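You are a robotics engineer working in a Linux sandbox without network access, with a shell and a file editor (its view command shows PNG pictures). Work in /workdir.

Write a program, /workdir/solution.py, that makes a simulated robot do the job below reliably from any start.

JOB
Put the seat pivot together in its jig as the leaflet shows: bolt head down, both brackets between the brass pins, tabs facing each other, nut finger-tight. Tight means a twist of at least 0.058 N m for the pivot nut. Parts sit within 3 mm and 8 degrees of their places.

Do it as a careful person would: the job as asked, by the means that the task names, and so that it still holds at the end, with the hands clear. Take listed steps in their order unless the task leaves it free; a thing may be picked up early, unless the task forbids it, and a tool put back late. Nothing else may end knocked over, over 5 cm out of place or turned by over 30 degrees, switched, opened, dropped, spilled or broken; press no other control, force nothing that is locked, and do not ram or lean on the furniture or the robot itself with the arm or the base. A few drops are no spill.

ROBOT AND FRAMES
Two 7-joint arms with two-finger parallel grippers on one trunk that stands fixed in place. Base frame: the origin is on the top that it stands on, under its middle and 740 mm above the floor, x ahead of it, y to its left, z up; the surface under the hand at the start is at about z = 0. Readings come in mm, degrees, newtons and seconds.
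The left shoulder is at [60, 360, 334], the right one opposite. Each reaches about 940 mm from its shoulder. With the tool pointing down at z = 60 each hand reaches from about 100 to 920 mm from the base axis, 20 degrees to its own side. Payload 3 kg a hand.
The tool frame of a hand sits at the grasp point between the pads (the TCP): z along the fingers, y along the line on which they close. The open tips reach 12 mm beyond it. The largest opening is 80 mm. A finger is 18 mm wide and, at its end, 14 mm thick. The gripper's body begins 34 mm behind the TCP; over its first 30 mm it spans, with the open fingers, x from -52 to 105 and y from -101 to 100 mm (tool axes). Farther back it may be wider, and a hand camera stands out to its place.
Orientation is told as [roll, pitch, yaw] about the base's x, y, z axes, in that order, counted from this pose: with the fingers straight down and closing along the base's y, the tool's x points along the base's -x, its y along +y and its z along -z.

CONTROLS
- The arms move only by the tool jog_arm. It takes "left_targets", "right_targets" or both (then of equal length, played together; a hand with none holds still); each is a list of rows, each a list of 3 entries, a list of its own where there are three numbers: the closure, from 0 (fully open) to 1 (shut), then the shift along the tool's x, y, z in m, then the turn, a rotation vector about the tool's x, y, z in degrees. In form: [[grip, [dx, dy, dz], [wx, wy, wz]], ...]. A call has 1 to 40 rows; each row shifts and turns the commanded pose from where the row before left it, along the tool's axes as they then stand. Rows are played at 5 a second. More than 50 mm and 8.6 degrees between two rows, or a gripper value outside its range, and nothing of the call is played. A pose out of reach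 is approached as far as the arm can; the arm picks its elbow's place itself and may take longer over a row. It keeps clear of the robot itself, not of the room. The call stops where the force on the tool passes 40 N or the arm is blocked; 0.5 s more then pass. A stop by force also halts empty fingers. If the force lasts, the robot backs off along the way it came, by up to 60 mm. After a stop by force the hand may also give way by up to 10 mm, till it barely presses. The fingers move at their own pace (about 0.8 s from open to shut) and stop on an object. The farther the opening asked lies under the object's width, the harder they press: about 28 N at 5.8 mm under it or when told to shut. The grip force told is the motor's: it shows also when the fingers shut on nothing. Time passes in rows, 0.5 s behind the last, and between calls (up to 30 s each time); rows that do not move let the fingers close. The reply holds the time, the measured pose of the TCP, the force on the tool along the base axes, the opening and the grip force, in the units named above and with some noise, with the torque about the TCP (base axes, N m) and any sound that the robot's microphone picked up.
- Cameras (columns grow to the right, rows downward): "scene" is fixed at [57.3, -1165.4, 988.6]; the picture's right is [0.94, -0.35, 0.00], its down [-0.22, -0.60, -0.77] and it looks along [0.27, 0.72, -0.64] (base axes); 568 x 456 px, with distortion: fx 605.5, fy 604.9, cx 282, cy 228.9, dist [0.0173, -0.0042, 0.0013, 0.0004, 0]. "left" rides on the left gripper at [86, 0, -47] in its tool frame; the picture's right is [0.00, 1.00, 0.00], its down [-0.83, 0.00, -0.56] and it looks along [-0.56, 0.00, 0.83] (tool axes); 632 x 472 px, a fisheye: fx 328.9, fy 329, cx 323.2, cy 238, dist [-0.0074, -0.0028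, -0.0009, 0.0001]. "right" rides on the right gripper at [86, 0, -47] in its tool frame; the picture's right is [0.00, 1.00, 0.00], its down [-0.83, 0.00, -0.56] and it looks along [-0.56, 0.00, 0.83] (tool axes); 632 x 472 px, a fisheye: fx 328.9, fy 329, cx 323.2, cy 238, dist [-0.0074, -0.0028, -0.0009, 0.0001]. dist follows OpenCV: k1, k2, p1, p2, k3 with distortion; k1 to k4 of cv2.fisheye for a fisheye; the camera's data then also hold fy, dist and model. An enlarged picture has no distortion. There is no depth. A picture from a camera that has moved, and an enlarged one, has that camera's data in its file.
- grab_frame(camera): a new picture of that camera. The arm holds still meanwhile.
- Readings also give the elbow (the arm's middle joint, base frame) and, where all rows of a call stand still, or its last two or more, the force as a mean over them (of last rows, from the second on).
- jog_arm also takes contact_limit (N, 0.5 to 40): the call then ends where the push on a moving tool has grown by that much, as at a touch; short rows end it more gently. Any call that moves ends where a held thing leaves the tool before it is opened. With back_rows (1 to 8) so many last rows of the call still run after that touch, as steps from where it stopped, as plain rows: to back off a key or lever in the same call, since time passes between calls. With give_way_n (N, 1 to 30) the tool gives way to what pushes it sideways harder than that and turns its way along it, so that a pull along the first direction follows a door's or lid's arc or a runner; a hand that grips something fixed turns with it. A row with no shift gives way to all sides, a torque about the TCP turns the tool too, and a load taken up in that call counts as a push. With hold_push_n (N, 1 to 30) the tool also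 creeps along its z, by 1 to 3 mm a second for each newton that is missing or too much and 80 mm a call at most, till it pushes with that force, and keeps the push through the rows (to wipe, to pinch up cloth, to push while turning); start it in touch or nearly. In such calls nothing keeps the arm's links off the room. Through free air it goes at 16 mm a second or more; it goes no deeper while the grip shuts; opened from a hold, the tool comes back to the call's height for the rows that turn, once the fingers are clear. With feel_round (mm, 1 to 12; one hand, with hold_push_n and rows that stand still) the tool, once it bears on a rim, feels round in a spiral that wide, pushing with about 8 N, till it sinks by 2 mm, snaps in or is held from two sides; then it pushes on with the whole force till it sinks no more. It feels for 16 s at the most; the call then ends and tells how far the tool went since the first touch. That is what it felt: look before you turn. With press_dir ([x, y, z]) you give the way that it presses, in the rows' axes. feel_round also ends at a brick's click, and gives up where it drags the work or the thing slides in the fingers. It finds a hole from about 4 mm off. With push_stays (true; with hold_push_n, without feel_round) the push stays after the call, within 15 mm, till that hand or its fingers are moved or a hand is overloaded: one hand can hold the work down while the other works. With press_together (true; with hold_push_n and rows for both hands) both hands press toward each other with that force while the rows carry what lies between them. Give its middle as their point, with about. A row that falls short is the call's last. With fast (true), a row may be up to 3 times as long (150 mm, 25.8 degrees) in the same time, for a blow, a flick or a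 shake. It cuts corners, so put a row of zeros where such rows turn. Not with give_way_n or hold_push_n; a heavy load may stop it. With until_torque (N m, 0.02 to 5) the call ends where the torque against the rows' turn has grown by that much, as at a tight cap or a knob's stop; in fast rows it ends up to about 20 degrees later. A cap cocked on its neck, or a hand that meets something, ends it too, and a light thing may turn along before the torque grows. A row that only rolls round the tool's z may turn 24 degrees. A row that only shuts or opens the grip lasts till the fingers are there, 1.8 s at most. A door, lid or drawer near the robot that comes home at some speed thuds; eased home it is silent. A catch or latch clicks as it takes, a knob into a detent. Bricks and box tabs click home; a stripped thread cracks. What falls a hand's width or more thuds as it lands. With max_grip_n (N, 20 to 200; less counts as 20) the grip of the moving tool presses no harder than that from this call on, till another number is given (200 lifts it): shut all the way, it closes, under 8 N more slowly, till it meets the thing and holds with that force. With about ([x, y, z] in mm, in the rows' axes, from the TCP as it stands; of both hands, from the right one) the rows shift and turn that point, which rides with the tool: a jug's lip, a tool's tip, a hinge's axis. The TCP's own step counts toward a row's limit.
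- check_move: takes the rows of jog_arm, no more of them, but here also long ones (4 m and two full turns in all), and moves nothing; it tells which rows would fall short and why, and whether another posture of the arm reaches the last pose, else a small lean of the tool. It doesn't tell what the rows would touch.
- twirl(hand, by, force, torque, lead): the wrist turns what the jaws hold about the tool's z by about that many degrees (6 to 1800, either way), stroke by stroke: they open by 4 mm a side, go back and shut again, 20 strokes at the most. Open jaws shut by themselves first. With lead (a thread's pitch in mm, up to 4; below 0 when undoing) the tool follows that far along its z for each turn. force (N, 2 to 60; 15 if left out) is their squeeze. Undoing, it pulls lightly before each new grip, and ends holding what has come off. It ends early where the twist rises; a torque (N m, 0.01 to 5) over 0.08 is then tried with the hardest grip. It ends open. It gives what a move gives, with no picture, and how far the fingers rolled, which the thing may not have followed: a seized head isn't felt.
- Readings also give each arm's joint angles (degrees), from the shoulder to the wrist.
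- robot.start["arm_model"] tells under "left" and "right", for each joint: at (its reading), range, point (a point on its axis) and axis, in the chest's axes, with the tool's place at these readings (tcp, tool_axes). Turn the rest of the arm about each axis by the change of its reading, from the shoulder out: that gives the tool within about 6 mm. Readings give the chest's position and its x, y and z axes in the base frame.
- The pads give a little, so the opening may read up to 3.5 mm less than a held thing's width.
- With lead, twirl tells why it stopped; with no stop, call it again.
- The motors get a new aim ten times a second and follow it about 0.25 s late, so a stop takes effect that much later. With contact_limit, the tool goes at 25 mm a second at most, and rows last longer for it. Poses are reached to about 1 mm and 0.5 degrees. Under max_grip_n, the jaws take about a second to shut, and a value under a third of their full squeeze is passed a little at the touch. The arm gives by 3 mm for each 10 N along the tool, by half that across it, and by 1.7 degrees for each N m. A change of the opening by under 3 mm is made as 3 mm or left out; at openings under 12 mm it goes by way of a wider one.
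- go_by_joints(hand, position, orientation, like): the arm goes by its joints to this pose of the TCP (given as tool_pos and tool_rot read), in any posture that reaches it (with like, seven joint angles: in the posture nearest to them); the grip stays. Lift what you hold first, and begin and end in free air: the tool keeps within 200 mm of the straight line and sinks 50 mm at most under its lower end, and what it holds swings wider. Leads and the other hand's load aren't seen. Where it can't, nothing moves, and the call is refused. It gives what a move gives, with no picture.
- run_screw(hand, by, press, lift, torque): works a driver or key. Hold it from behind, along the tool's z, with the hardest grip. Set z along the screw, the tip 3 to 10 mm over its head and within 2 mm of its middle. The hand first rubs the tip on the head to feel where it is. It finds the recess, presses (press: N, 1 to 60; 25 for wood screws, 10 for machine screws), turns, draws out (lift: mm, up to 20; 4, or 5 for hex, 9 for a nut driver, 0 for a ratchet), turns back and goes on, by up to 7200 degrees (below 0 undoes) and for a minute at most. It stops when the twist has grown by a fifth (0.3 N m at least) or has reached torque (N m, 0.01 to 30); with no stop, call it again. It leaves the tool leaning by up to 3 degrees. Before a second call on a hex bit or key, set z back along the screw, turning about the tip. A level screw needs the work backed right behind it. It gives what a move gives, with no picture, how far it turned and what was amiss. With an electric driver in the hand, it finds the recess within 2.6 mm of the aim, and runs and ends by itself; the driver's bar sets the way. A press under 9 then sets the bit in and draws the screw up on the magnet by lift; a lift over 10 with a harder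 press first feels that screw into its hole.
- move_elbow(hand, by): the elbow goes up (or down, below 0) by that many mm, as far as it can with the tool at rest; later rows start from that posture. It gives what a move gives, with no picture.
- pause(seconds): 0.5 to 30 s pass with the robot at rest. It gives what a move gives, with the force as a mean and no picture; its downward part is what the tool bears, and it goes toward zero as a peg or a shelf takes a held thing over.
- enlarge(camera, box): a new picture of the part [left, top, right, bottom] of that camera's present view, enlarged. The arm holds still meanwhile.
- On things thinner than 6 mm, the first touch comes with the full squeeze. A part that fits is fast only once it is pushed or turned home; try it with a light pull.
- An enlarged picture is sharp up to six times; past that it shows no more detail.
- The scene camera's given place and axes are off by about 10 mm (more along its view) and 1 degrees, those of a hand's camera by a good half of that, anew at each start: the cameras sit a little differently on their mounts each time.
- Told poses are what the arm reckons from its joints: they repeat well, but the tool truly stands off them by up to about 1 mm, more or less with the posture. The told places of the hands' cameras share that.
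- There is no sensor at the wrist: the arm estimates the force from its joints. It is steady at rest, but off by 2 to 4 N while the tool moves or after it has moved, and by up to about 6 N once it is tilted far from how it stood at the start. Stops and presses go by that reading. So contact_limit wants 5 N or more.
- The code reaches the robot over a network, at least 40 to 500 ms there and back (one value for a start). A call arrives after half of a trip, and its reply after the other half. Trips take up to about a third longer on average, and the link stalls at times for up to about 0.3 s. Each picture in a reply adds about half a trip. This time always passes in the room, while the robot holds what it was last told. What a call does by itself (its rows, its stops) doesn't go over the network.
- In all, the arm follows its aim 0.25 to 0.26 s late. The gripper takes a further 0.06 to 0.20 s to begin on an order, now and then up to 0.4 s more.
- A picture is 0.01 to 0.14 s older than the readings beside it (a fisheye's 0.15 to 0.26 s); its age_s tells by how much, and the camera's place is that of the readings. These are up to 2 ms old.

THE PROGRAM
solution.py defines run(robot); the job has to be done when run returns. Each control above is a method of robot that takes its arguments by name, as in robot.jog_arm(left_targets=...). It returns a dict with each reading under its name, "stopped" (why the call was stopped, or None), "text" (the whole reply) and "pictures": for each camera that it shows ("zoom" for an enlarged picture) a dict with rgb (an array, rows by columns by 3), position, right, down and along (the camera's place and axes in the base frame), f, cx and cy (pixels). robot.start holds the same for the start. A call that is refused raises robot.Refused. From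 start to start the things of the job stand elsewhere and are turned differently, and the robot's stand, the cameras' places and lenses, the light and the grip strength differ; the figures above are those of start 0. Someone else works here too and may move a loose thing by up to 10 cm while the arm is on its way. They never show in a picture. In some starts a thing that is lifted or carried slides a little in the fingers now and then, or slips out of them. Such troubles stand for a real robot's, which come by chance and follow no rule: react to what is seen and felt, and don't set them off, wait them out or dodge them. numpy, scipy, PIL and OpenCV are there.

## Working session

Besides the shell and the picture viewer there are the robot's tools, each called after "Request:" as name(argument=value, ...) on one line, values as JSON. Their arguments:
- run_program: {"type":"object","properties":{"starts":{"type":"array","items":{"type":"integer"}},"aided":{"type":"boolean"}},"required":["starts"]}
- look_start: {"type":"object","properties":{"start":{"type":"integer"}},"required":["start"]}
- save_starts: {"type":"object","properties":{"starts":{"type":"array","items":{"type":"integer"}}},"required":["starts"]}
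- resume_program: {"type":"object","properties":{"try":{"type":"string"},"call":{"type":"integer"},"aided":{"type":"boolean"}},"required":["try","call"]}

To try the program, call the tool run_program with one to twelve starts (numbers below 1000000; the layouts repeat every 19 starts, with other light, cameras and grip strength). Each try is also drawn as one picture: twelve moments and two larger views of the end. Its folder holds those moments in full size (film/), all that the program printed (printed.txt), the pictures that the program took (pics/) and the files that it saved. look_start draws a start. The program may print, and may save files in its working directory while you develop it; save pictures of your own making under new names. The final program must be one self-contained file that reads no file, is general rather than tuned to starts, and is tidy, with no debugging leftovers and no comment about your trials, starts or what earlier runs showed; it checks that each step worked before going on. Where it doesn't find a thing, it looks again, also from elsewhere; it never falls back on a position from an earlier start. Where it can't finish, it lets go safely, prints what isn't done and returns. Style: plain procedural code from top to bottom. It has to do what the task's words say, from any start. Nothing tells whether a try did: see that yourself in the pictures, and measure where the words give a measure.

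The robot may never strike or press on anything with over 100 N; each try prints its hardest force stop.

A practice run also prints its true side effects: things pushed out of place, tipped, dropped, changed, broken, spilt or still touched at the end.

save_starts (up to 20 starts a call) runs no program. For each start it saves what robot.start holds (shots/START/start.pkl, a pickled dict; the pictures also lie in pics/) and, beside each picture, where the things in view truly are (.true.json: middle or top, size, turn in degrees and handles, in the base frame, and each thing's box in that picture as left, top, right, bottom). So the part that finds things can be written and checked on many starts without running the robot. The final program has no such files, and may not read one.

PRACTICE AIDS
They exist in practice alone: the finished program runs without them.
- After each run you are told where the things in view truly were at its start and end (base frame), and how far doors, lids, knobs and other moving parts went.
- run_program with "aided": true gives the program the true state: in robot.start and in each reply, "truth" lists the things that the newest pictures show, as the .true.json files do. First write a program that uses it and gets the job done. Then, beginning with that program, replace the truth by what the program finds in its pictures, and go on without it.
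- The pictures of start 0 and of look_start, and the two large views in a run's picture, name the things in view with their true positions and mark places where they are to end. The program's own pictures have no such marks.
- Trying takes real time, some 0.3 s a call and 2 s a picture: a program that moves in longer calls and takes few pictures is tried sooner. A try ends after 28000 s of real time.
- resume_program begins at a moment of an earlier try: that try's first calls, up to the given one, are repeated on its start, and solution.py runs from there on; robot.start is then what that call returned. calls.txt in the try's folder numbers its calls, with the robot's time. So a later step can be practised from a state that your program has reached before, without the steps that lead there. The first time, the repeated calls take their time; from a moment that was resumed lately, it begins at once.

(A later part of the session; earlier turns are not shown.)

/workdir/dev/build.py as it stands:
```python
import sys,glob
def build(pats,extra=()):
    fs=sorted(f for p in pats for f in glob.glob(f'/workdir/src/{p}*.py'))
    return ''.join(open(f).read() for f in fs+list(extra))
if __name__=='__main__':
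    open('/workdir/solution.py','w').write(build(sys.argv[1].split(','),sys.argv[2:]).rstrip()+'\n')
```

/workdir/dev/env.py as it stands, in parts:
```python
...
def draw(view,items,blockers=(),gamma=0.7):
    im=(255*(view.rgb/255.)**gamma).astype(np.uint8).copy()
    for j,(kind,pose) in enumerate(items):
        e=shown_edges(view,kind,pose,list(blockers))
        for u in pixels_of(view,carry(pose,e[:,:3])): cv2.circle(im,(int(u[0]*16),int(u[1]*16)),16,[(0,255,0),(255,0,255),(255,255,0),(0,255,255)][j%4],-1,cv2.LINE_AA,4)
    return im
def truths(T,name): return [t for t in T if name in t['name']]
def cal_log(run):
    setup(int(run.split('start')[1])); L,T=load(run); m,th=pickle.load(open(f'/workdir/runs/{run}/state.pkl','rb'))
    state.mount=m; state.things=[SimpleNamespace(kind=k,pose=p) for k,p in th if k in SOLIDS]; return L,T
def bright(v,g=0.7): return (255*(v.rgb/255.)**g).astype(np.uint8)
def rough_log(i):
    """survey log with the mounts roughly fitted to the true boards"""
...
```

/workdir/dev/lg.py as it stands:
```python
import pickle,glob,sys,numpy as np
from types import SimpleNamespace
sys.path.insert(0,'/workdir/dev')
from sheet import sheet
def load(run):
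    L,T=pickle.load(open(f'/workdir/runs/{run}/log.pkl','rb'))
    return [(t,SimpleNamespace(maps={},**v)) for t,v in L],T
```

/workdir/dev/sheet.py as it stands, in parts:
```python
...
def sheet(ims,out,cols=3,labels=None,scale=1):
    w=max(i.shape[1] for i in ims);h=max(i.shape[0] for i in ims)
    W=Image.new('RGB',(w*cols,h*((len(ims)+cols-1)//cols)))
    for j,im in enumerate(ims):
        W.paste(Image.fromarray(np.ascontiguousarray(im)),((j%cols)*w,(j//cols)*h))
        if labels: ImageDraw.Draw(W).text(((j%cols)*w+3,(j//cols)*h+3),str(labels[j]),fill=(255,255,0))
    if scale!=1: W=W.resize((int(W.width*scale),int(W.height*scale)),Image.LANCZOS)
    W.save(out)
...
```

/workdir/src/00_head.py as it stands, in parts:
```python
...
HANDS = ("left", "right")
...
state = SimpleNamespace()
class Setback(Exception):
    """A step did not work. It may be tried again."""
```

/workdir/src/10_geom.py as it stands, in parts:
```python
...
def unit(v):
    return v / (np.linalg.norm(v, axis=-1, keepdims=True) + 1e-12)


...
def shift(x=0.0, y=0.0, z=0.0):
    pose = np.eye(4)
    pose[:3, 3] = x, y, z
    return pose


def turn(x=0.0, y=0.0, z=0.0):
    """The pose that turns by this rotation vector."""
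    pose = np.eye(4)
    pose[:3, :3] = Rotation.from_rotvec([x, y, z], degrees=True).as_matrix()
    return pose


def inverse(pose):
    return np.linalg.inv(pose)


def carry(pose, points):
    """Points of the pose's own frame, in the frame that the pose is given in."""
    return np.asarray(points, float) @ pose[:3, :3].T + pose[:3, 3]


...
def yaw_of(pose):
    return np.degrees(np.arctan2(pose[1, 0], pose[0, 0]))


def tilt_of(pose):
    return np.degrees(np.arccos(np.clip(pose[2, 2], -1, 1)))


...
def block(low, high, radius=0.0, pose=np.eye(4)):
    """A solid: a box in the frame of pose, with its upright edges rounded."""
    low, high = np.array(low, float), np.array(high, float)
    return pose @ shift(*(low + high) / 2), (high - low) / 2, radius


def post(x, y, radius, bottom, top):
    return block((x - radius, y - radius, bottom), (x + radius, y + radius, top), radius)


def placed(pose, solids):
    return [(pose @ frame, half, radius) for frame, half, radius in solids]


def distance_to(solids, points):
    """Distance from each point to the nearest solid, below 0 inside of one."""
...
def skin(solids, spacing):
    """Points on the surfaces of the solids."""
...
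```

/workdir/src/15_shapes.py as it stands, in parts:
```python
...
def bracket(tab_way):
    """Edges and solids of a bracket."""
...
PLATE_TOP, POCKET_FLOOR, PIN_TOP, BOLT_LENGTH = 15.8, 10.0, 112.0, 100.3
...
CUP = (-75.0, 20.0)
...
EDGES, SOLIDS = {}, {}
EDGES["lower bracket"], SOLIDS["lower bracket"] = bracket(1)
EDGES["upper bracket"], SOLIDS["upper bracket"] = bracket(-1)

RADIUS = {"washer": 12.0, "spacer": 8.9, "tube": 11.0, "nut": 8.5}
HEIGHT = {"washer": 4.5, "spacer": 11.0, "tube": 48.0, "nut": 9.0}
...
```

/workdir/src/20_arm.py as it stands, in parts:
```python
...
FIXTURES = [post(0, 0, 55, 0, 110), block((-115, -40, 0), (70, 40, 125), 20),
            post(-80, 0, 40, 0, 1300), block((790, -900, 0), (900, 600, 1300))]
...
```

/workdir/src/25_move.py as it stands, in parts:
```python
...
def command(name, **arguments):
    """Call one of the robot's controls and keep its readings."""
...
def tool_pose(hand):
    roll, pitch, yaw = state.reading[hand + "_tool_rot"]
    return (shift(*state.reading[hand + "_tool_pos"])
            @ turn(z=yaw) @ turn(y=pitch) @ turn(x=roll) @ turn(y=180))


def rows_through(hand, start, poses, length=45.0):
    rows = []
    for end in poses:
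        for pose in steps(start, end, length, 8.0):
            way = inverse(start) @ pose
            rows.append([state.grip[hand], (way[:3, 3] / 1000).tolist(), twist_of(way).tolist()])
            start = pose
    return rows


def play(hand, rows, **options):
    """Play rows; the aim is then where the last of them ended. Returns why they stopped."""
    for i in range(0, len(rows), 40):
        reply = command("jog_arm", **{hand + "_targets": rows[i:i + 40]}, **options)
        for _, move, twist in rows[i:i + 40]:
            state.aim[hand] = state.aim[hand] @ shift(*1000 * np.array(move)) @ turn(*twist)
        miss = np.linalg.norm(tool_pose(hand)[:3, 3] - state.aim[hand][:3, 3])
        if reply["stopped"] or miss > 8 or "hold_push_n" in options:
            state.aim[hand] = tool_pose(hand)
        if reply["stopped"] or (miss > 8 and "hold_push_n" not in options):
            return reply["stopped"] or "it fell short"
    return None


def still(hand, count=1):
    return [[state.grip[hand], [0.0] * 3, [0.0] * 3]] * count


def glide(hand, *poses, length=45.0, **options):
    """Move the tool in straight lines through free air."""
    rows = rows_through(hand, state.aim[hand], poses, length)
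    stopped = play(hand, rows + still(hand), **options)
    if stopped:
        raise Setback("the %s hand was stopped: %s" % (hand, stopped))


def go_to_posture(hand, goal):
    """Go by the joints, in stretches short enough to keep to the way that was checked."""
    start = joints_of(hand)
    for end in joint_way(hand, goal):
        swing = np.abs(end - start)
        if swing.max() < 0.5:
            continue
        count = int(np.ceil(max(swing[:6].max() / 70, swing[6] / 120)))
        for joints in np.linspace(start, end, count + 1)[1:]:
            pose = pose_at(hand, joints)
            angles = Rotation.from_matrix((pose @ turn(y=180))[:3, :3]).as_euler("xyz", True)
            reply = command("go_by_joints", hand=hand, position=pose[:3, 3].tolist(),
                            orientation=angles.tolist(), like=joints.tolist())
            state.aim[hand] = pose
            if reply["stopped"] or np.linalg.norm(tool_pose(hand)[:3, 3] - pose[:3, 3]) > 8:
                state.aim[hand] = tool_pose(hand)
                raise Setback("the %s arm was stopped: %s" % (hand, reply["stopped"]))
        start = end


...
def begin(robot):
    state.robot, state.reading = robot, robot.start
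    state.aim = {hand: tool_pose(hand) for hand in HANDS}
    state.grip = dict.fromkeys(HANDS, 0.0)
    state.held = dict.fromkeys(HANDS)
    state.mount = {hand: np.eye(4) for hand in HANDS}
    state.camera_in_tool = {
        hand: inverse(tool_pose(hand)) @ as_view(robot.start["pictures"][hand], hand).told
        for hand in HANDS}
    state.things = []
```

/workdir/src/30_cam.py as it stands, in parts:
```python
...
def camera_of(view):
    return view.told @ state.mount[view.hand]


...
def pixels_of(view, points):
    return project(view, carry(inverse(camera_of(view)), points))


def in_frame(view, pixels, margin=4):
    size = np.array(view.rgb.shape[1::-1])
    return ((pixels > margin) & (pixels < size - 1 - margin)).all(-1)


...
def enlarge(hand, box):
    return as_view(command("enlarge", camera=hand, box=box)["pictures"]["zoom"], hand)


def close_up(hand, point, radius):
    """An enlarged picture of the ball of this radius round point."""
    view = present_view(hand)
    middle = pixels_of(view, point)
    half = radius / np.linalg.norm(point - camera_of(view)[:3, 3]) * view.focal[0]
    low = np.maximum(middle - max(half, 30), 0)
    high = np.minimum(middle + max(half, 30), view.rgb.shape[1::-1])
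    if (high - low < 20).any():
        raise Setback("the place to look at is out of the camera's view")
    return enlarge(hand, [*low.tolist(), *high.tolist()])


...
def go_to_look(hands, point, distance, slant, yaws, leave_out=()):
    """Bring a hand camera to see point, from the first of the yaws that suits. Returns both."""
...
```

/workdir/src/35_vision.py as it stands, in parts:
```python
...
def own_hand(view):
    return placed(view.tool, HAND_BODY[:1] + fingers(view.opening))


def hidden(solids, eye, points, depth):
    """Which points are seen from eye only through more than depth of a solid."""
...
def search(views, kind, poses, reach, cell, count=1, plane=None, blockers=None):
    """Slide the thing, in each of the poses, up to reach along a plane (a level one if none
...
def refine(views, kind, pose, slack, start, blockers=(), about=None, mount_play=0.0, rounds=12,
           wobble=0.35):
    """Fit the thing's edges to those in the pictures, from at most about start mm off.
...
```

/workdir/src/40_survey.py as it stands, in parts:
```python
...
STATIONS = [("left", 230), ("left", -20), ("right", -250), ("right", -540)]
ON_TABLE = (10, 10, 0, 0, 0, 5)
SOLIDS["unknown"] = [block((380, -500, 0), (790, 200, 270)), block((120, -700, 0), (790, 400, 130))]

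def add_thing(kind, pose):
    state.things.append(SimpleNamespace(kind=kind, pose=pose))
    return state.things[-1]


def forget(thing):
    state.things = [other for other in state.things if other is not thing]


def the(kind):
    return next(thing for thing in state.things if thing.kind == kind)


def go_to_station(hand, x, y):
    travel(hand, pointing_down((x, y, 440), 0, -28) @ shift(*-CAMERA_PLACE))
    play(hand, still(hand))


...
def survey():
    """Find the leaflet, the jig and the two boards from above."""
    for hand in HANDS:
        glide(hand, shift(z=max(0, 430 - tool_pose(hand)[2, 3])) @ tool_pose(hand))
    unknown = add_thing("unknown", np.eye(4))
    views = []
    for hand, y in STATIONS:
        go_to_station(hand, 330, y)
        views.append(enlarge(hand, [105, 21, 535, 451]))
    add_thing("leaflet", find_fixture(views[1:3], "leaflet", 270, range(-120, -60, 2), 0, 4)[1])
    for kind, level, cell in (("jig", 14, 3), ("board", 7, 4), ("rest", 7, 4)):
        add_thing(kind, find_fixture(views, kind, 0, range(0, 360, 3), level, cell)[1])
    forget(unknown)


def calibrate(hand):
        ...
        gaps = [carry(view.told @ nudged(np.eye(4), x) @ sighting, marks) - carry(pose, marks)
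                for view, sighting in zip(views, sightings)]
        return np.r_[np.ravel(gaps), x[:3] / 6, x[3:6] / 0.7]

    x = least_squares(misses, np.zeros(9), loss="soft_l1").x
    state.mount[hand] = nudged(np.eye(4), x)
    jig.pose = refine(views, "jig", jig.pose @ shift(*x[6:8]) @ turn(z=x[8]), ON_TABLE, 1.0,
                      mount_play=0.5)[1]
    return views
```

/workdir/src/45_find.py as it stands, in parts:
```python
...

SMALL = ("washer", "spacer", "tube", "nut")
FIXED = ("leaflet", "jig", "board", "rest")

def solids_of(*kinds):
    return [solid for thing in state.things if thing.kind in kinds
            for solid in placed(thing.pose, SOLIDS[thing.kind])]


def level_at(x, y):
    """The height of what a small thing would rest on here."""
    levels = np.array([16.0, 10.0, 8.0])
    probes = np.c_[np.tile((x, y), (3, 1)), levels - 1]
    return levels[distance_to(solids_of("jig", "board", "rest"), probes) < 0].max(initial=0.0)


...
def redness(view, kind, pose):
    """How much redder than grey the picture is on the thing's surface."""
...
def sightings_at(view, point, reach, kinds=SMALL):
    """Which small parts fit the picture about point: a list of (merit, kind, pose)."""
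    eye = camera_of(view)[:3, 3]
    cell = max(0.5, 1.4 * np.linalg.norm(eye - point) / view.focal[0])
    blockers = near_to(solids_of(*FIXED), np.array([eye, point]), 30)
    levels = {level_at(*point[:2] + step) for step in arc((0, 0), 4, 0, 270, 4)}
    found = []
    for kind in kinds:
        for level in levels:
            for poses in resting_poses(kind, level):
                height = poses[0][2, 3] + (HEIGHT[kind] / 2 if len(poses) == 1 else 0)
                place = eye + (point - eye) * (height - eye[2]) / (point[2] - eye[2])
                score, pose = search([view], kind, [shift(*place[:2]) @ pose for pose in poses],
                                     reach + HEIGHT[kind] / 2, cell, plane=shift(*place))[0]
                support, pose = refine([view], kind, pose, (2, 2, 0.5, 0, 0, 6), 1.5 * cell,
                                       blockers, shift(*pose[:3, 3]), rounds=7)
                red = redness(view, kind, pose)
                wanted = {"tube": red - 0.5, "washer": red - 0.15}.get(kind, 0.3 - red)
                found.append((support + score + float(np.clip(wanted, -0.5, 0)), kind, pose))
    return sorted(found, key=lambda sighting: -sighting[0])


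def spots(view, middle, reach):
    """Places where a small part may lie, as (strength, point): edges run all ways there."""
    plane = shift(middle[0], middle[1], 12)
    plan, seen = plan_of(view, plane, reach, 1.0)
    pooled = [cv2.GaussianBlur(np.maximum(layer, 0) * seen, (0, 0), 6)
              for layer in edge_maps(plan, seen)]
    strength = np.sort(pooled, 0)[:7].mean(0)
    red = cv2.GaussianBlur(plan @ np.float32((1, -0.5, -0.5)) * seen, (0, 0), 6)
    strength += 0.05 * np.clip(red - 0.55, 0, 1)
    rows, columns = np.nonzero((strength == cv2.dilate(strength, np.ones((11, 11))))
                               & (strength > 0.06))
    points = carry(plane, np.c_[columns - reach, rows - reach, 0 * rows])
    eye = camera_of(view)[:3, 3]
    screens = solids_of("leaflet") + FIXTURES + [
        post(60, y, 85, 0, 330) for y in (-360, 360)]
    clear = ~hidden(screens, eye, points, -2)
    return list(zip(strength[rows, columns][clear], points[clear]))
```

```bash
cd /workdir; python3 - <<'E'
s=open('src/45_find.py').read()
s=s.replace('''    screens = solids_of("leaflet") + FIXTURES + [
        post(60, y, 85, 0, 330) for y in (-360, 360)]
    clear = ~hidden(screens, eye, points, -2)
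    return list(zip(strength[rows, columns][clear], points[clear]))
''','''    clear = ~hidden(screens(), eye, points, -2.5)
    return list(zip(strength[rows, columns][clear], points[clear]))


def screens():
    """Known things that look like small parts, or hide them."""
    solids = FIXTURES + [post(60, y, 85, 0, 330) for y in (-360, 360)]
    solids += solids_of("leaflet", "bolt", *BRACKETS)
    solids += placed(the("jig").pose, SOLIDS["jig"][2:] + [post(0, 0, 8, 10, 17)])
    solids += placed(the("rest").pose, SOLIDS["rest"][1:])
    return solids + placed(the("board").pose, SOLIDS["board"][1:2])


def tilted(pose, leans):
    """A bracket's pose, and the same leaning by each (direction, angle) about its middle."""
    middle = shift(*BRACKET_MIDDLE)
    return [pose] + [pose @ middle @ turn(z=way) @ turn(x=angle) @ turn(z=-way) @ inverse(middle)
                     for way, angle in leans]


def bracket_at(views, kind, pose, reach, spread):
    """The best fit of a bracket within reach of pose and spread degrees of its yaw."""
    middle = carry(pose, BRACKET_MIDDLE)
    cell = max(1.0, 2.5 * np.linalg.norm(camera_of(views[0])[:3, 3] - middle) / views[0].focal[0])
    leans = [(way, angle) for way in range(0, 360, 45) for angle in (17, 32)]
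    poses = [leaning for yaw in yaw_of(pose) + np.arange(-spread, spread + 1, 4) for leaning in
             tilted(shift(*middle) @ turn(z=yaw) @ shift(*-BRACKET_MIDDLE), leans)]
    blockers = solids_of("leaflet") + placed(the("rest").pose, SOLIDS["rest"][1::2])
    fits = [refine(views, kind, guess, (5, 5, 12, 10, 10, 5), 2 * cell, blockers,
                   shift(*carry(guess, BRACKET_MIDDLE)), rounds=14)
            for _, guess in [(0, pose)] + search(views[:1], kind, poses, reach, cell, 4)]
    return max(fits, key=lambda fit: fit[0])


def bracket_sightings(view, middle, reach):
    """Fits of the brackets in a picture from above: a list of (merit, kind, pose)."""
    plane = shift(middle[0], middle[1], 22)
    poses = [leaning for yaw in range(0, 360, 6) for leaning in
             tilted(plane @ turn(z=yaw) @ shift(*-BRACKET_MIDDLE),
                    [(way, 28) for way in range(0, 180, 45)])]
    found = []
    for score, pose in search([view], "strip", poses, reach, 3.0, 4, plane):
        eye, point = camera_of(view)[:3, 3], carry(pose, BRACKET_MIDDLE)
        if score > 0.25 and not hidden(solids_of("leaflet"), eye, point[None], -2)[0]:
            for kind in BRACKETS:
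                support, fit = bracket_at([view], kind, pose, 12, 8)
                found.append((support + score, kind, fit))
    return found
''')
s=s.replace('''FIXED = (''','''BRACKETS = ("lower bracket", "upper bracket")
BRACKET_MIDDLE = np.array([42.0, 24.0, 0.0])
FIXED = (''')
s=s.replace('''                found.append((support + score + float(np.clip(wanted, -0.5, 0)), kind, pose))''','''                merit = support + score + float(np.clip(wanted, -0.5, 0)) - 0.2 * (pose[2, 2] < -0.5)
                if distance_to(blockers, carry(pose, skin(SOLIDS[kind], 6))).min() > -4:
                    found.append((merit, kind, pose))''')
open('src/45_find.py','w').write(s)
s=open('src/15_shapes.py').read()
s=s.replace('''EDGES["upper bracket"], SOLIDS["upper bracket"] = bracket(-1)
''','''EDGES["upper bracket"], SOLIDS["upper bracket"] = bracket(-1)
EDGES["strip"] = EDGES["lower bracket"][EDGES["lower bracket"][:, 11] > 0.99]
''')
open('src/15_shapes.py','w').write(s)
E
cd dev; cat > t_br.py <<'E'
from env import *
ims=[]
for i in map(int,sys.argv[2:]):
    L,T=rough_log(i); S=[v for t,v in L if t=='survey']; t0=time.time(); F=[]
    for j,v in enumerate(S):
        F+=[f+(v,) for f in bracket_sightings(v,((210,480)[j%2],camera_of(v)[1,3]),200)]
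    out=[]; F.sort(key=lambda f:-f[0])
    for k in BRACKETS:
        t=truths(T,k[:5])[0]; c=np.array(t['centre']); cen=lambda f:carry(f[2],(33,37,14 if 'low' in k else -14))
        near=[f for f in F if np.linalg.norm((cen(f)-c)[:2])<35]; b=[f for f in near if f[1]==k]
        out.append('%s %.2f/%.2f '%(k[0],max([f[0] for f in b],default=0),max([f[0] for f in near if f[1]!=k],default=0))+(str(np.r_[cen(b[0])-c,tilt_of(b[0][2]),t['tilt']].round().astype(int)) if b else ''))
        if b and k[0]=='u':
            u=pixels_of(b[0][3],cen(b[0])).astype(int).clip(120,511); ims.append(draw(b[0][3],[b[0][1:3]],gamma=.5)[u[1]-120:u[1]+120,u[0]-120:u[0]+120])
    fa=[round(f[0],2) for f in F if all(np.linalg.norm(carry(f[2],(33,37,0))[:2]-truths(T,k[:5])[0]['centre'][:2])>40 for k in BRACKETS)][:2]
    print(i,' '.join(out),fa,len(F),round(time.time()-t0,1),flush=True)
sheet(ims,sys.argv[1],5)
E
(python3 t_br.py ../v/a.png 0 1 2 3 4 5 6 7 8 > /tmp/a.txt & python3 t_br.py ../v/b.png 9 10 11 12 13 14 15 16 17 18 >/tmp/b.txt; wait; cat /tmp/a.txt /tmp/b.txt); python3 -c "
from PIL import Image
a,b=Image.open('../v/a.png'),Image.open('../v/b.png');w=Image.new('RGB',(1200,960));w.paste(a,(0,0));w.paste(b,(0,480));w.save('../v/a.png')"
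```

```text
0 l 1.47/1.33 [-1  1  1  0  0] u 0.00/0.00  [0.85, 0.85] 58 20.5
1 l 1.19/1.09 [-1  1  0  0  0] u 1.36/1.25 [ 0  1 -2 16 17] [0.72, 0.71] 46 18.5
2 l 1.32/1.21 [-1  1  0  0  0] u 1.15/1.01 [ 0  1 -2 21 20] [0.79, 0.77] 58 22.7
3 l 1.27/1.17 [ 0  1 -2  1  0] u 1.16/1.12 [ 0  1 -2  2  0] [0.73, 0.73] 56 23.3
4 l 1.22/1.10 [ 0 -1 -2  1  0] u 1.29/1.15 [ 0  0 -2 22 22] [0.88, 0.86] 50 18.6
5 l 1.16/1.16 [-1 -1 -1  1  0] u 1.27/1.12 [-1  0 -4 22 22] [0.67, 0.66] 52 19.4
6 l 1.21/1.21 [ 0  1 -3  4  0] u 1.10/1.10 [ 3  1  1 14 21] [0.71, 0.69] 56 21.7
7 l 1.25/1.25 [ 0  2 -3  8  0] u 1.15/0.97 [ 1  0 -2 25 25] [0.71, 0.67] 62 26.0
8 l 1.18/1.11 [-1  2 -5  2  0] u 1.05/0.95 [ 0  0 -2 15 16] [0.67, 0.66] 60 24.8
9 l 1.28/1.21 [ 0  1 -2  1  0] u 1.06/0.96 [ 1  2 -2 14 12] [0.73, 0.71] 52 20.1
10 l 1.36/1.25 [0 0 0 0 0] u 1.17/1.08 [ 0  2  1 16 17] [0.64, 0.62] 48 18.7
11 l 1.33/1.26 [-1 -1 -1  0  0] u 1.17/1.01 [ 1  0 -3 28 28] [0.69, 0.68] 64 24.4
12 l 1.32/1.22 [-2  1 -3  1  0] u 1.35/1.22 [-1  0  0  1  0] [0.7, 0.68] 46 18.5
13 l 1.18/1.11 [-1  1  0  1  0] u 1.33/1.16 [ 1  0  0 22 22] [0.73, 0.72] 62 25.7
14 l 1.23/1.13 [ 0 -1 -2  0  0] u 1.07/0.95 [ 0 -1 -1 19 17] [0.69, 0.68] 58 21.2
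15 l 1.18/1.10 [ 0  1 -2  1  0] u 1.21/1.11 [-1  0  0 17 18] [0.69, 0.69] 48 19.4
16 l 1.16/1.09 [ 0  1 -2  1  0] u 1.07/0.98 [ 0  0 -2 13 12] [0.66, 0.65] 54 21.6
17 l 1.19/1.21 [ 0  1 -1  2  0] u 1.23/1.11 [ 1  0 -3  1  0] [0.68, 0.68] 56 23.8
18 l 1.18/1.10 [ 0 -1 -2  1  0] u 1.17/1.02 [ 0  0 -4 36 36] [0.69, 0.68] 46 18.2
```

View /workdir/v/a.png

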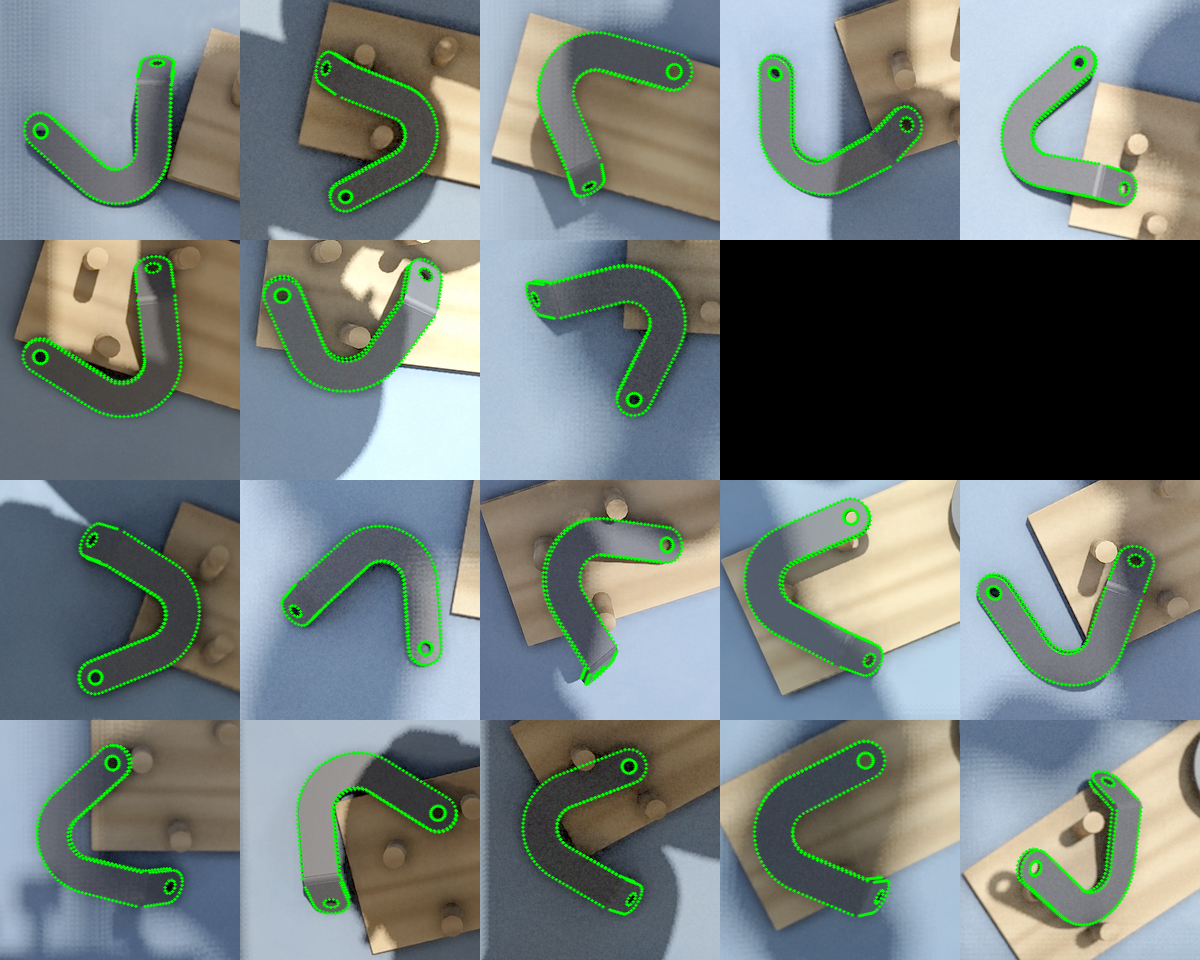

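```bash
cd /workdir/dev; python3 -c "
from env import *
L,T=rough_log(0); S=[v for t,v in L if t=='survey']; print(truths(T,'upper'))
sheet([bright(S[7])[200:520,60:380],bright([v for t,v in L if t=='wide'][3])[200:520,160:480]],'../v/a.png',2,scale=1.5)"
```

```text
[{'name': 'upper hinge bracket', 'centre': [448.0, -540.0, 14.0], 'size': [87.0, 96.0, 32.0], 'yaw': 157.0, 'tilt': 30, 'foot_top_z': [-24.0, 53.0]}]
```

View /workdir/v/a.png

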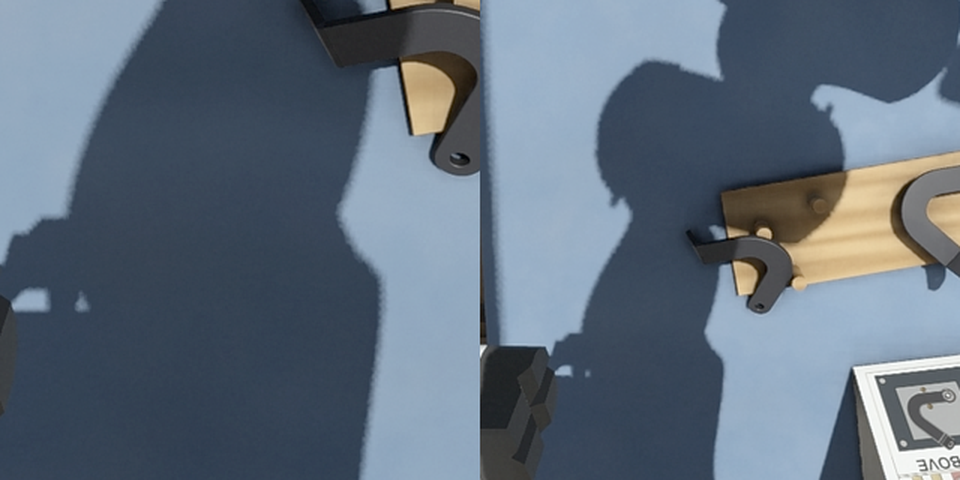

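```bash
cd /workdir; python3 - <<'E'
s=open('src/45_find.py').read()
a=s.index('def bracket_sightings')
s=s[:a]+'''def bracket_sightings(views):
    """Fits of the brackets in pictures from above: a list of (merit, kind, pose)."""
    leans = [(way, angle) for angle in (27, 42) for way in range(0, 180, 30)]
    outlines = []
    for view in views:
        plane = shift(view.target[0], view.target[1], 22)
        poses = [leaning for yaw in range(0, 360, 8) for leaning in
                 tilted(plane @ turn(z=yaw) @ shift(*-BRACKET_MIDDLE), leans)]
        for score, pose in search([view], "strip", poses, 200, 3.0, 6, plane):
            middle = carry(pose, [BRACKET_MIDDLE])
            if not hidden(solids_of("leaflet", "jig"), camera_of(view)[:3, 3], middle, -2)[0]:
                outlines.append((score, view, pose))
    found, tried = [], []
    for score, view, pose in sorted(outlines, key=lambda outline: -outline[0]):
        middle = carry(pose, BRACKET_MIDDLE)
        if sum(np.linalg.norm(middle - other) < 40 for other in tried) < 2 and len(tried) < 8:
            tried.append(middle)
            for kind in BRACKETS:
                support, fit = bracket_at([view], kind, pose, 12, 8)
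                found.append((support + score, kind, fit))
    return found


def middle_of(kind, pose):
    return carry(pose, BRACKET_MIDDLE) if kind in BRACKETS else pose[:3, 3]


def loose(kind):
    return [thing for thing in state.things if thing.kind == kind and not thing.fitted]


def still_wanted(kind):
    return ORDER.count(kind) - sum(thing.kind == kind for thing in state.things)


def adopt(sightings, spacing):
    """Note the likeliest of the sightings as parts, as many of each kind as are missing."""
    taken = []
    for merit, kind, pose in sorted(sightings, key=lambda sighting: -sighting[0]):
        middle = middle_of(kind, pose)
        if (merit > 0.7 and still_wanted(kind) > 0
                and all(np.linalg.norm((middle - other)[:2]) > spacing for other in taken)):
            add_thing(kind, pose)
            taken.append(middle)


def note_parts(views):
    """Replace what is known of the loose parts by what these pictures from above show."""
    state.things = [thing for thing in state.things if thing.fitted or thing.kind in FIXED]
    if still_wanted("bolt"):
        add_thing("bolt", the("board").pose @ shift(*CUP, 8 + BOLT_LENGTH))
    state.leads = bracket_sightings(views) if still_wanted("upper bracket") else []
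    adopt(state.leads, 40)
    small = [sighting for view in views for _, point in spots(view, view.target, 230)
             for sighting in sightings_at(view, point, 5)]
    adopt(small, 16)
    state.leads += small


def take_stock(offset):
    """Look the whole table over for the loose parts."""
    views = []
    for hand, y in STATIONS:
        try:
            go_to_station(hand, 330 + offset, y + offset)
        except Setback as setback:
            print("Leaving out a view of the table:", setback)
            continue
        views += [close_up(hand, np.array([x, y + offset, 0.0]), 170) for x in (210, 480)]
    note_parts(views)


def hands_for(point):
    return ["right", "left"] if point[1] < -60 else ["left", "right"]


def inspect(kind, pose):
    """Look closely at a place where a part may lie. Returns the part that is there, if any."""
    middle = middle_of(kind, pose)
    here = [thing for thing in state.things if not thing.fitted and thing.kind not in FIXED
            and (thing.kind in BRACKETS) == (kind in BRACKETS)
            and np.linalg.norm((middle_of(thing.kind, thing.pose) - middle)[:2]) < 14]
    yaws = [0, 40, -40, 80, -80, 120, -120, 180]
    hand, yaw = go_to_look(hands_for(middle), middle, 220 if kind in BRACKETS else 185, 22, yaws, here)
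    if kind in BRACKETS:
        views = [close_up(hand, middle, 80)]
        first = max(bracket_at(views, each, pose, 15, 12) for each in [kind])[1]
        go_to_look([hand], middle, 220, 32, yaw + np.array([90, -90, 130, -130, 55, -55, 180]), here)
        views.append(close_up(hand, middle, 80))
        fits = [(*bracket_at(views, each, first, 5, 4), each) for each in BRACKETS]
        support, pose, kind = max(fits, key=lambda fit: fit[0])
        found = support > 0.5
    elif kind == "bolt":
        support, pose = bolt_at(close_up(hand, middle - 8 * pose[:3, 2], 28), pose, 8)
        found = support > 0.45
    else:
        sightings = sightings_at(close_up(hand, middle, 24 + HEIGHT[kind] / 2), middle, 10)
        merit, kind, pose = sightings[0] if sightings else (0, kind, pose)
        found = merit > 0.8
        note("small", [(round(m, 2), k) for m, k, _ in sightings[:4]])
    for thing in here:
        forget(thing)
    state.leads = [lead for lead in state.leads
                   if np.linalg.norm((middle_of(*lead[1:]) - middle)[:2]) > 10]
    return add_thing(kind, pose) if found else None


def facing_plane(view, point):
    """The plane through point that lies square to the camera's line of sight."""
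    sight = unit(camera_of(view)[:3, 3] - point)
    side = unit(np.cross(sight, camera_of(view)[:3, 1]))
    plane = shift(*point)
    plane[:3, :3] = np.c_[side, np.cross(sight, side), sight]
    return plane


def bolt_at(view, pose, reach, blockers=()):
    """The fit of the upright bolt's end near pose."""
    guess = search([view], "bolt", [pose], reach, 0.4, blockers=list(blockers))[0][1]
    return refine([view], "bolt", guess, (2, 2, 0.4, 0, 0, 0), 0.6, blockers)


def locate(kind):
    """The next loose part of this kind, seen from nearby."""
    for offset in (0, 45, -45, None):
        tried = []
        while len(tried) < 5:
            leads = sorted((lead for lead in state.leads if lead[1] == kind and lead[0] > 0.7),
                           key=lambda lead: -lead[0])
            poses = [thing.pose for thing in loose(kind)] + [lead[2] for lead in leads]
            poses = [pose for pose in poses if not any(pose is other for other in tried)]
            if not poses:
                break
            tried.append(poses[0])
            try:
                thing = inspect(kind, poses[0])
            except Setback as setback:
                print("Could not look at a %s: %s" % (kind, setback))
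                continue
            if thing is not None and thing.kind == kind:
                return thing
        if offset is not None:
            print("Looking for the %s again" % kind)
            take_stock(offset)
    raise Setback("the %s was not found" % kind)


'''
s=s.replace('SMALL = (','ORDER = ["bolt", "lower bracket", "washer", "spacer", "tube", "spacer", "washer",\n         "upper bracket", "nut"]\nSMALL = (')
s=s.replace('''    solids += solids_of("leaflet", "bolt", *BRACKETS)
''','''    solids += solids_of("leaflet", "bolt", *BRACKETS) + fitted_solids()
''')
s=s.replace('''def level_at(''','''def fitted_solids():
    return [solid for thing in state.things if thing.fitted
            for solid in placed(thing.pose, SOLIDS[thing.kind])]


def level_at(''')
s=s.replace('first = max(bracket_at(views, each, pose, 15, 12) for each in [kind])[1]','first = bracket_at(views, kind, pose, 15, 12)[1]')
open('src/45_find.py','w').write(s)

s=open('src/40_survey.py').read()
s=s.replace("SimpleNamespace(kind=kind, pose=pose))","SimpleNamespace(kind=kind, pose=pose, fitted=False))")
s=s.replace('''"""Find the leaflet, the jig and the two boards from above."""''','''"""Find the leaflet, the jig and the two boards. Returns closer pictures of the table."""''')
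s=s.replace('''    views = []
    for hand, y in STATIONS:
        go_to_station(hand, 330, y)
        views.append(enlarge(hand, [105, 21, 535, 451]))
''','''    views, closer = [], []
    for hand, y in STATIONS:
        go_to_station(hand, 330, y)
        views.append(enlarge(hand, [105, 21, 535, 451]))
        closer += [close_up(hand, np.array([x, y, 0.0]), 170) for x in (210, 480)]
''')
s=s.replace("    forget(unknown)\n","    forget(unknown)\n    return closer\n")
s=s.replace("    return views\n","")
s=s.replace('''SOLIDS["unknown"] = [block((380, -500, 0), (790, 200, 270)), block((120, -700, 0), (790, 400, 130))]''','''SOLIDS["unknown"] = [block((380, -500, 0), (790, 200, 270))]
SOLIDS["clutter"] = [block((120, -700, 0), (790, 400, 112))]''')
open('src/40_survey.py','w').write(s)

s=open('src/30_cam.py').read()
s=s.replace("    return enlarge(hand, [*low.tolist(), *high.tolist()])","    view = enlarge(hand, [*low.tolist(), *high.tolist()])\n    view.target = point\n    return view")
open('src/30_cam.py','w').write(s)

s=open('src/25_move.py').read()
a=s.index('def play'); b=s.index('def still')
s=s[:a]+'''def play(hand, rows, **options):
    """Play rows of any number. Returns why they were stopped, or None."""
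    for i in range(0, len(rows), 40):
        stopped = command("jog_arm", **{hand + "_targets": rows[i:i + 40]}, **options)["stopped"]
        if stopped:
            return stopped
    return None


'''+s[b:]
s=s.replace('''def rows_through(hand, start, poses, length=45.0):
    rows = []
''','''def rows_through(hand, poses, length=45.0):
    rows, start = [], tool_pose(hand)
''')
s=s.replace('''    rows = rows_through(hand, state.aim[hand], poses, length)
    stopped = play(hand, rows + still(hand), **options)
    if stopped:
        raise Setback("the %s hand was stopped: %s" % (hand, stopped))
''','''    stopped = play(hand, rows_through(hand, poses, length) + still(hand), **options)
    if stopped or np.linalg.norm(tool_pose(hand)[:3, 3] - poses[-1][:3, 3]) > 8:
        raise Setback("the %s hand did not get there: %s" % (hand, stopped))
''')
s=s.replace("            state.aim[hand] = pose\n","").replace("                state.aim[hand] = tool_pose(hand)\n","").replace("    state.aim = {hand: tool_pose(hand) for hand in HANDS}\n","")
s=s.replace("    state.things = []\n","    state.things, state.leads = [], []\n")
open('src/25_move.py','w').write(s)
E
cd dev; python3 - <<'E'
s=open('env.py').read()
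s=s.replace("SimpleNamespace(kind=k,pose=p)","SimpleNamespace(kind=k,pose=p,fitted=False)")
s+='''def note(*a): print(*a)
def zooms(L):
    S=[v for t,v in L if t=='survey']
    for j,v in enumerate(S): v.target=np.array([(210,480)[j%2],v.told[1,3],0])
    return S
'''
open('env.py','w').write(s)
E
cat > t_stock.py <<'E'
from env import *
for i in map(int,sys.argv[1:]):
    L,T=rough_log(i); t0=time.time(); note_parts(zooms(L)); out=[]
    for t in T:
        k=t['name'].replace(' hinge','').replace('leather ','').replace('pivot ','')
        if k in ORDER and k!='bolt':
            c=np.array(t['centre']); cen=lambda kk,p:carry(p,(33,37,0)) if kk in BRACKETS else p[:3,3]
            m=[x.kind for x in state.things if x.kind in ORDER and np.linalg.norm((cen(x.kind,x.pose)-c)[:2])<(25 if k in BRACKETS else 8)]
            if k not in m: out.append((k,m,[round(l[0],2) for l in state.leads if l[1]==k and np.linalg.norm((cen(k,l[2])-c)[:2])<10][:3],[(round(l[0],2),l[2][:2,3].round()) for l in sorted(state.leads,key=lambda l:-l[0]) if l[1]==k][:5]))
    print(i,out,len(state.leads),round(time.time()-t0),flush=True)
    pickle.dump(state.things,open(f'cache/things{i}.pkl','wb'))
E
(python3 t_stock.py 0 1 2 3 4 5 6 7 8 > /tmp/a.txt & python3 t_stock.py 9 10 11 12 13 14 15 16 17 18 >/tmp/b.txt; wait; cat /tmp/a.txt /tmp/b.txt | sed 's/array//g')
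```

```text
0 [('washer', [], [np.float64(1.19), np.float64(1.19)], [(np.float64(1.28), ([301., 106.])), (np.float64(1.19), ([301.,  79.])), (np.float64(1.19), ([378., 208.])), (np.float64(1.19), ([378., 208.])), (np.float64(1.17), ([374., 153.]))]), ('tube', [], [np.float64(1.17), np.float64(1.16), np.float64(1.16)], [(np.float64(1.19), ([304.,  94.])), (np.float64(1.17), ([304.,  94.])), (np.float64(1.17), ([304.,  94.])), (np.float64(1.16), ([304.,  94.])), (np.float64(1.16), ([304.,  94.]))]), ('washer', ['tube'], [np.float64(1.15), np.float64(1.17), np.float64(1.13)], [(np.float64(1.28), ([301., 106.])), (np.float64(1.19), ([301.,  79.])), (np.float64(1.19), ([378., 208.])), (np.float64(1.19), ([378., 208.])), (np.float64(1.17), ([374., 153.]))]), ('upper bracket', [], [], [(1.33, ([ 373., -326.])), (1.33, ([ 373., -326.])), (0.71, ([ 391., -179.])), (0.69, ([ 391., -179.])), (0.69, ([282., 128.]))])] 454 37
1 [('washer', [], [np.float64(0.76), np.float64(0.68), np.float64(1.09)], [(np.float64(1.31), ([ 123., -121.])), (np.float64(1.28), ([ 122., -147.])), (np.float64(1.18), ([279., 139.])), (np.float64(1.12), ([303., 189.])), (np.float64(1.09), ([303., 189.]))]), ('washer', [], [np.float64(0.72), np.float64(0.67), np.float64(1.18)], [(np.float64(1.31), ([ 123., -121.])), (np.float64(1.28), ([ 122., -147.])), (np.float64(1.18), ([279., 139.])), (np.float64(1.12), ([303., 189.])), (np.float64(1.09), ([303., 189.]))])] 354 26
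2 [] 485 32
3 [('washer', [], [np.float64(1.07), np.float64(1.02), np.float64(1.05)], [(np.float64(1.23), ([528., 146.])), (np.float64(1.23), ([528., 146.])), (np.float64(1.19), ([528., 119.])), (np.float64(1.12), ([292.,  77.])), (np.float64(1.11), ([292.,  76.]))]), ('washer', [], [np.float64(1.11), np.float64(1.08), np.float64(0.71)], [(np.float64(1.23), ([528., 146.])), (np.float64(1.23), ([528., 146.])), (np.float64(1.19), ([528., 119.])), (np.float64(1.12), ([292.,  77.])), (np.float64(1.11), ([292.,  76.]))])] 305 25
4 [('washer', ['tube'], [np.float64(1.09), np.float64(1.04), np.float64(0.84)], [(np.float64(1.35), ([195.,  15.])), (np.float64(1.16), ([344., 140.])), (np.float64(1.16), ([344., 140.])), (np.float64(1.15), ([344., 140.])), (np.float64(1.12), ([344., 140.]))]), ('tube', [], [np.float64(1.33)], [(np.float64(1.33), ([208.,  12.])), (np.float64(0.98), ([343., 198.])), (np.float64(0.97), ([343., 198.])), (np.float64(0.96), ([343., 198.])), (np.float64(0.94), ([343., 198.]))])] 554 33
5 [('washer', [], [np.float64(0.9), np.float64(0.87), np.float64(0.96)], [(np.float64(1.31), ([477., -92.])), (np.float64(1.25), ([ 477., -118.])), (np.float64(1.02), ([221., 105.])), (np.float64(1.02), ([219., 108.])), (np.float64(1.0), ([221., 105.]))]), ('washer', [], [np.float64(1.0), np.float64(0.94), np.float64(0.73)], [(np.float64(1.31), ([477., -92.])), (np.float64(1.25), ([ 477., -118.])), (np.float64(1.02), ([221., 105.])), (np.float64(1.02), ([219., 108.])), (np.float64(1.0), ([221., 105.]))])] 490 35
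6 [('spacer', [], [np.float64(0.81), np.float64(0.45), np.float64(0.87)], [(np.float64(1.2), ([501., 147.])), (np.float64(1.11), ([502., 147.])), (np.float64(0.93), ([ 344., -315.])), (np.float64(0.93), ([260., -44.])), (np.float64(0.93), ([ 344., -315.]))])] 601 39
7 [] 466 37
8 [] 485 40
9 [('washer', [], [np.float64(1.07), np.float64(0.98)], [(np.float64(1.32), ([277., -68.])), (np.float64(1.13), ([244., 225.])), (np.float64(1.07), ([225., 276.])), (np.float64(0.98), ([223., 277.])), (np.float64(0.63), ([ 702., -371.]))]), ('tube', ['washer'], [np.float64(1.26)], [(np.float64(1.26), ([282., -63.])), (np.float64(0.91), ([251., 226.])), (np.float64(0.88), ([251., 226.])), (np.float64(0.86), ([253., 226.])), (np.float64(0.72), ([233., 273.]))]), ('spacer', [], [np.float64(1.07), np.float64(0.56), np.float64(0.9)], [(np.float64(1.27), ([447., -44.])), (np.float64(1.11), ([ 544., -236.])), (np.float64(1.1), ([ 64., 283.])), (np.float64(1.07), ([449.,  75.])), (np.float64(0.98), ([367.,  27.]))])] 386 31
10 [('washer', [], [np.float64(1.0), np.float64(0.96), np.float64(0.99)], [(np.float64(1.2), ([103., 151.])), (np.float64(1.08), ([328., 244.])), (np.float64(1.08), ([328., 244.])), (np.float64(1.07), ([328., 244.])), (np.float64(1.06), ([102., 179.]))])] 281 33
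11 [('washer', [], [np.float64(1.06), np.float64(1.05), np.float64(0.99)], [(np.float64(1.25), ([360., 190.])), (np.float64(1.23), ([360., 190.])), (np.float64(1.22), ([360., 190.])), (np.float64(1.21), ([361., 189.])), (np.float64(1.11), ([172., 184.]))])] 506 39
12 [('washer', [], [np.float64(0.35), np.float64(0.86), np.float64(0.82)], [(np.float64(1.38), ([ 198., -135.])), (np.float64(1.33), ([ 198., -161.])), (np.float64(1.16), ([307., 151.])), (np.float64(1.11), ([307., 151.])), (np.float64(1.05), ([306., 154.]))]), ('washer', [], [np.float64(1.16), np.float64(0.45), np.float64(0.42)], [(np.float64(1.38), ([ 198., -135.])), (np.float64(1.33), ([ 198., -161.])), (np.float64(1.16), ([307., 151.])), (np.float64(1.11), ([307., 151.])), (np.float64(1.05), ([306., 154.]))])] 348 27
13 [('tube', [], [np.float64(1.18), np.float64(1.19)], [(np.float64(1.19), ([198.,  20.])), (np.float64(1.18), ([198.,  20.])), (np.float64(1.12), ([325., 233.])), (np.float64(1.08), ([325., 233.])), (np.float64(1.08), ([325., 233.]))]), ('washer', ['tube'], [np.float64(1.21), np.float64(1.13), np.float64(1.17)], [(np.float64(1.34), ([324., 233.])), (np.float64(1.3), ([324., 233.])), (np.float64(1.3), ([183.,  24.])), (np.float64(1.27), ([324., 233.])), (np.float64(1.21), ([320., 178.]))])] 500 31
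14 [('washer', [], [np.float64(1.16), np.float64(1.17), np.float64(1.11)], [(np.float64(1.34), ([375., -97.])), (np.float64(1.31), ([375., -72.])), (np.float64(1.22), ([374., -97.])), (np.float64(1.19), ([376., -73.])), (np.float64(1.17), ([294., 146.]))]), ('tube', [], [np.float64(1.24), np.float64(1.32), np.float64(1.22)], [(np.float64(1.32), ([370., -90.])), (np.float64(1.24), ([371., -90.])), (np.float64(1.24), ([370., -90.])), (np.float64(1.22), ([371., -90.])), (np.float64(1.15), ([371., -90.]))]), ('washer', [], [np.float64(1.17), np.float64(0.65), np.float64(0.53)], [(np.float64(1.34), ([375., -97.])), (np.float64(1.31), ([375., -72.])), (np.float64(1.22), ([374., -97.])), (np.float64(1.19), ([376., -73.])), (np.float64(1.17), ([294., 146.]))]), ('upper bracket', [], [], [(1.13, ([ 366., -341.])), (1.1, ([ 367., -344.])), (0.66, ([ 620., -549.])), (0.65, ([258., 180.])), (0.63, ([630., 109.]))])] 482 34
15 [] 497 42
16 [('tube', [], [np.float64(1.23), np.float64(1.22)], [(np.float64(1.23), ([251., 258.])), (np.float64(1.22), ([251., 258.])), (np.float64(1.08), ([343., 198.])), (np.float64(1.02), ([343., 198.])), (np.float64(1.01), ([343., 198.]))]), ('washer', [], [np.float64(0.37), np.float64(0.35), np.float64(0.4)], [(np.float64(1.27), ([344., 195.])), (np.float64(1.24), ([242., 261.])), (np.float64(1.23), ([242., 261.])), (np.float64(1.18), ([344., 195.])), (np.float64(1.13), ([345., 194.]))])] 585 38
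17 [('washer', [], [np.float64(1.05), np.float64(1.0), np.float64(0.63)], [(np.float64(1.29), ([437.,  74.])), (np.float64(1.21), ([437., 101.])), (np.float64(1.13), ([277., 171.])), (np.float64(1.12), ([277., 171.])), (np.float64(1.1), ([276., 170.]))])] 416 34
18 [('washer', ['tube'], [np.float64(0.86), np.float64(0.85), np.float64(0.85)], [(np.float64(1.2), ([199., 165.])), (np.float64(1.01), ([321., 142.])), (np.float64(0.96), ([321., 142.])), (np.float64(0.95), ([321., 145.])), (np.float64(0.94), ([321., 145.]))]), ('tube', [], [np.float64(1.18), np.float64(1.17), np.float64(0.29)], [(np.float64(1.18), ([211., 172.])), (np.float64(1.17), ([211., 172.])), (np.float64(0.86), ([211., 172.])), (np.float64(0.83), ([211., 172.])), (np.float64(0.75), ([316., 143.]))])] 352 25
```

```bash
cd /workdir/dev; cat > t_red.py <<'E'
from env import *
R={}
for i in range(19):
    L,T=rough_log(i); S=zooms(L)
    for t in T:
        k=t['name'].split()[-1]
        if k in SMALL:
            p=shift(*t['centre'])@(turn(z=t['yaw'])@turn(y=90) if t['tilt']>45 else np.eye(4))
            r=[redness(v,k,p) for v in S if in_frame(v,pixels_of(v,p[:3,3]),30) and not hidden(own_hand(v),camera_of(v)[:3,3],p[None,:3,3],-9)[0]]
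            R.setdefault(k,[]).extend(r)
for k,r in R.items(): print(k,np.percentile(r,[0,5,25,50,75,95,100]).round(2).tolist())
for i in(0,14):
    L,T=rough_log(i); S=zooms(L); v=S[7]; print(truths(T,'upper')[0]['centre'])
    for leans,st in(([(way, angle) for angle in (27, 42) for way in range(0, 180, 30)],8),([(way, angle) for angle in (27, 42) for way in range(0, 360, 30)],4)):
        plane = shift(v.target[0], v.target[1], 22)
        poses = [leaning for yaw in range(0, 360, st) for leaning in tilted(plane @ turn(z=yaw) @ shift(*-BRACKET_MIDDLE), leans)]
        print([(round(s,2),carry(p,BRACKET_MIDDLE).round().tolist(),round(tilt_of(p))) for s,p in search([v], "strip", poses, 200, 3.0, 4, plane)])
E
python3 t_red.py
```

```text
washer [0.41, 0.42, 0.47, 0.5, 0.54, 0.59, 0.61]
spacer [-0.2, -0.15, -0.11, -0.06, -0.02, 0.01, 0.04]
tube [0.08, 0.1, 0.49, 0.61, 0.7, 0.95, 0.97]
nut [-0.14, -0.12, -0.07, -0.02, 0.01, 0.03, 0.05]
[448.0, -540.0, 14.0]
[(0.42, [408.0, -382.0, 22.0], 42), (0.41, [576.0, -397.0, 22.0], 42), (0.4, [582.0, -418.0, 22.0], 42), (0.39, [576.0, -385.0, 22.0], 42)]
[(0.45, [456.0, -520.0, 22.0], 27), (0.43, [408.0, -382.0, 22.0], 42), (0.41, [576.0, -397.0, 22.0], 42), (0.41, [561.0, -400.0, 22.0], 42)]
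[434.0, -548.0, 4.0]
[(0.45, [390.0, -387.0, 22.0], 27), (0.43, [390.0, -384.0, 22.0], 27), (0.43, [387.0, -387.0, 22.0], 0), (0.42, [627.0, -507.0, 22.0], 42)]
[(0.45, [390.0, -387.0, 22.0], 42), (0.45, [393.0, -384.0, 22.0], 42), (0.45, [390.0, -387.0, 22.0], 27), (0.45, [390.0, -387.0, 22.0], 0)]
```

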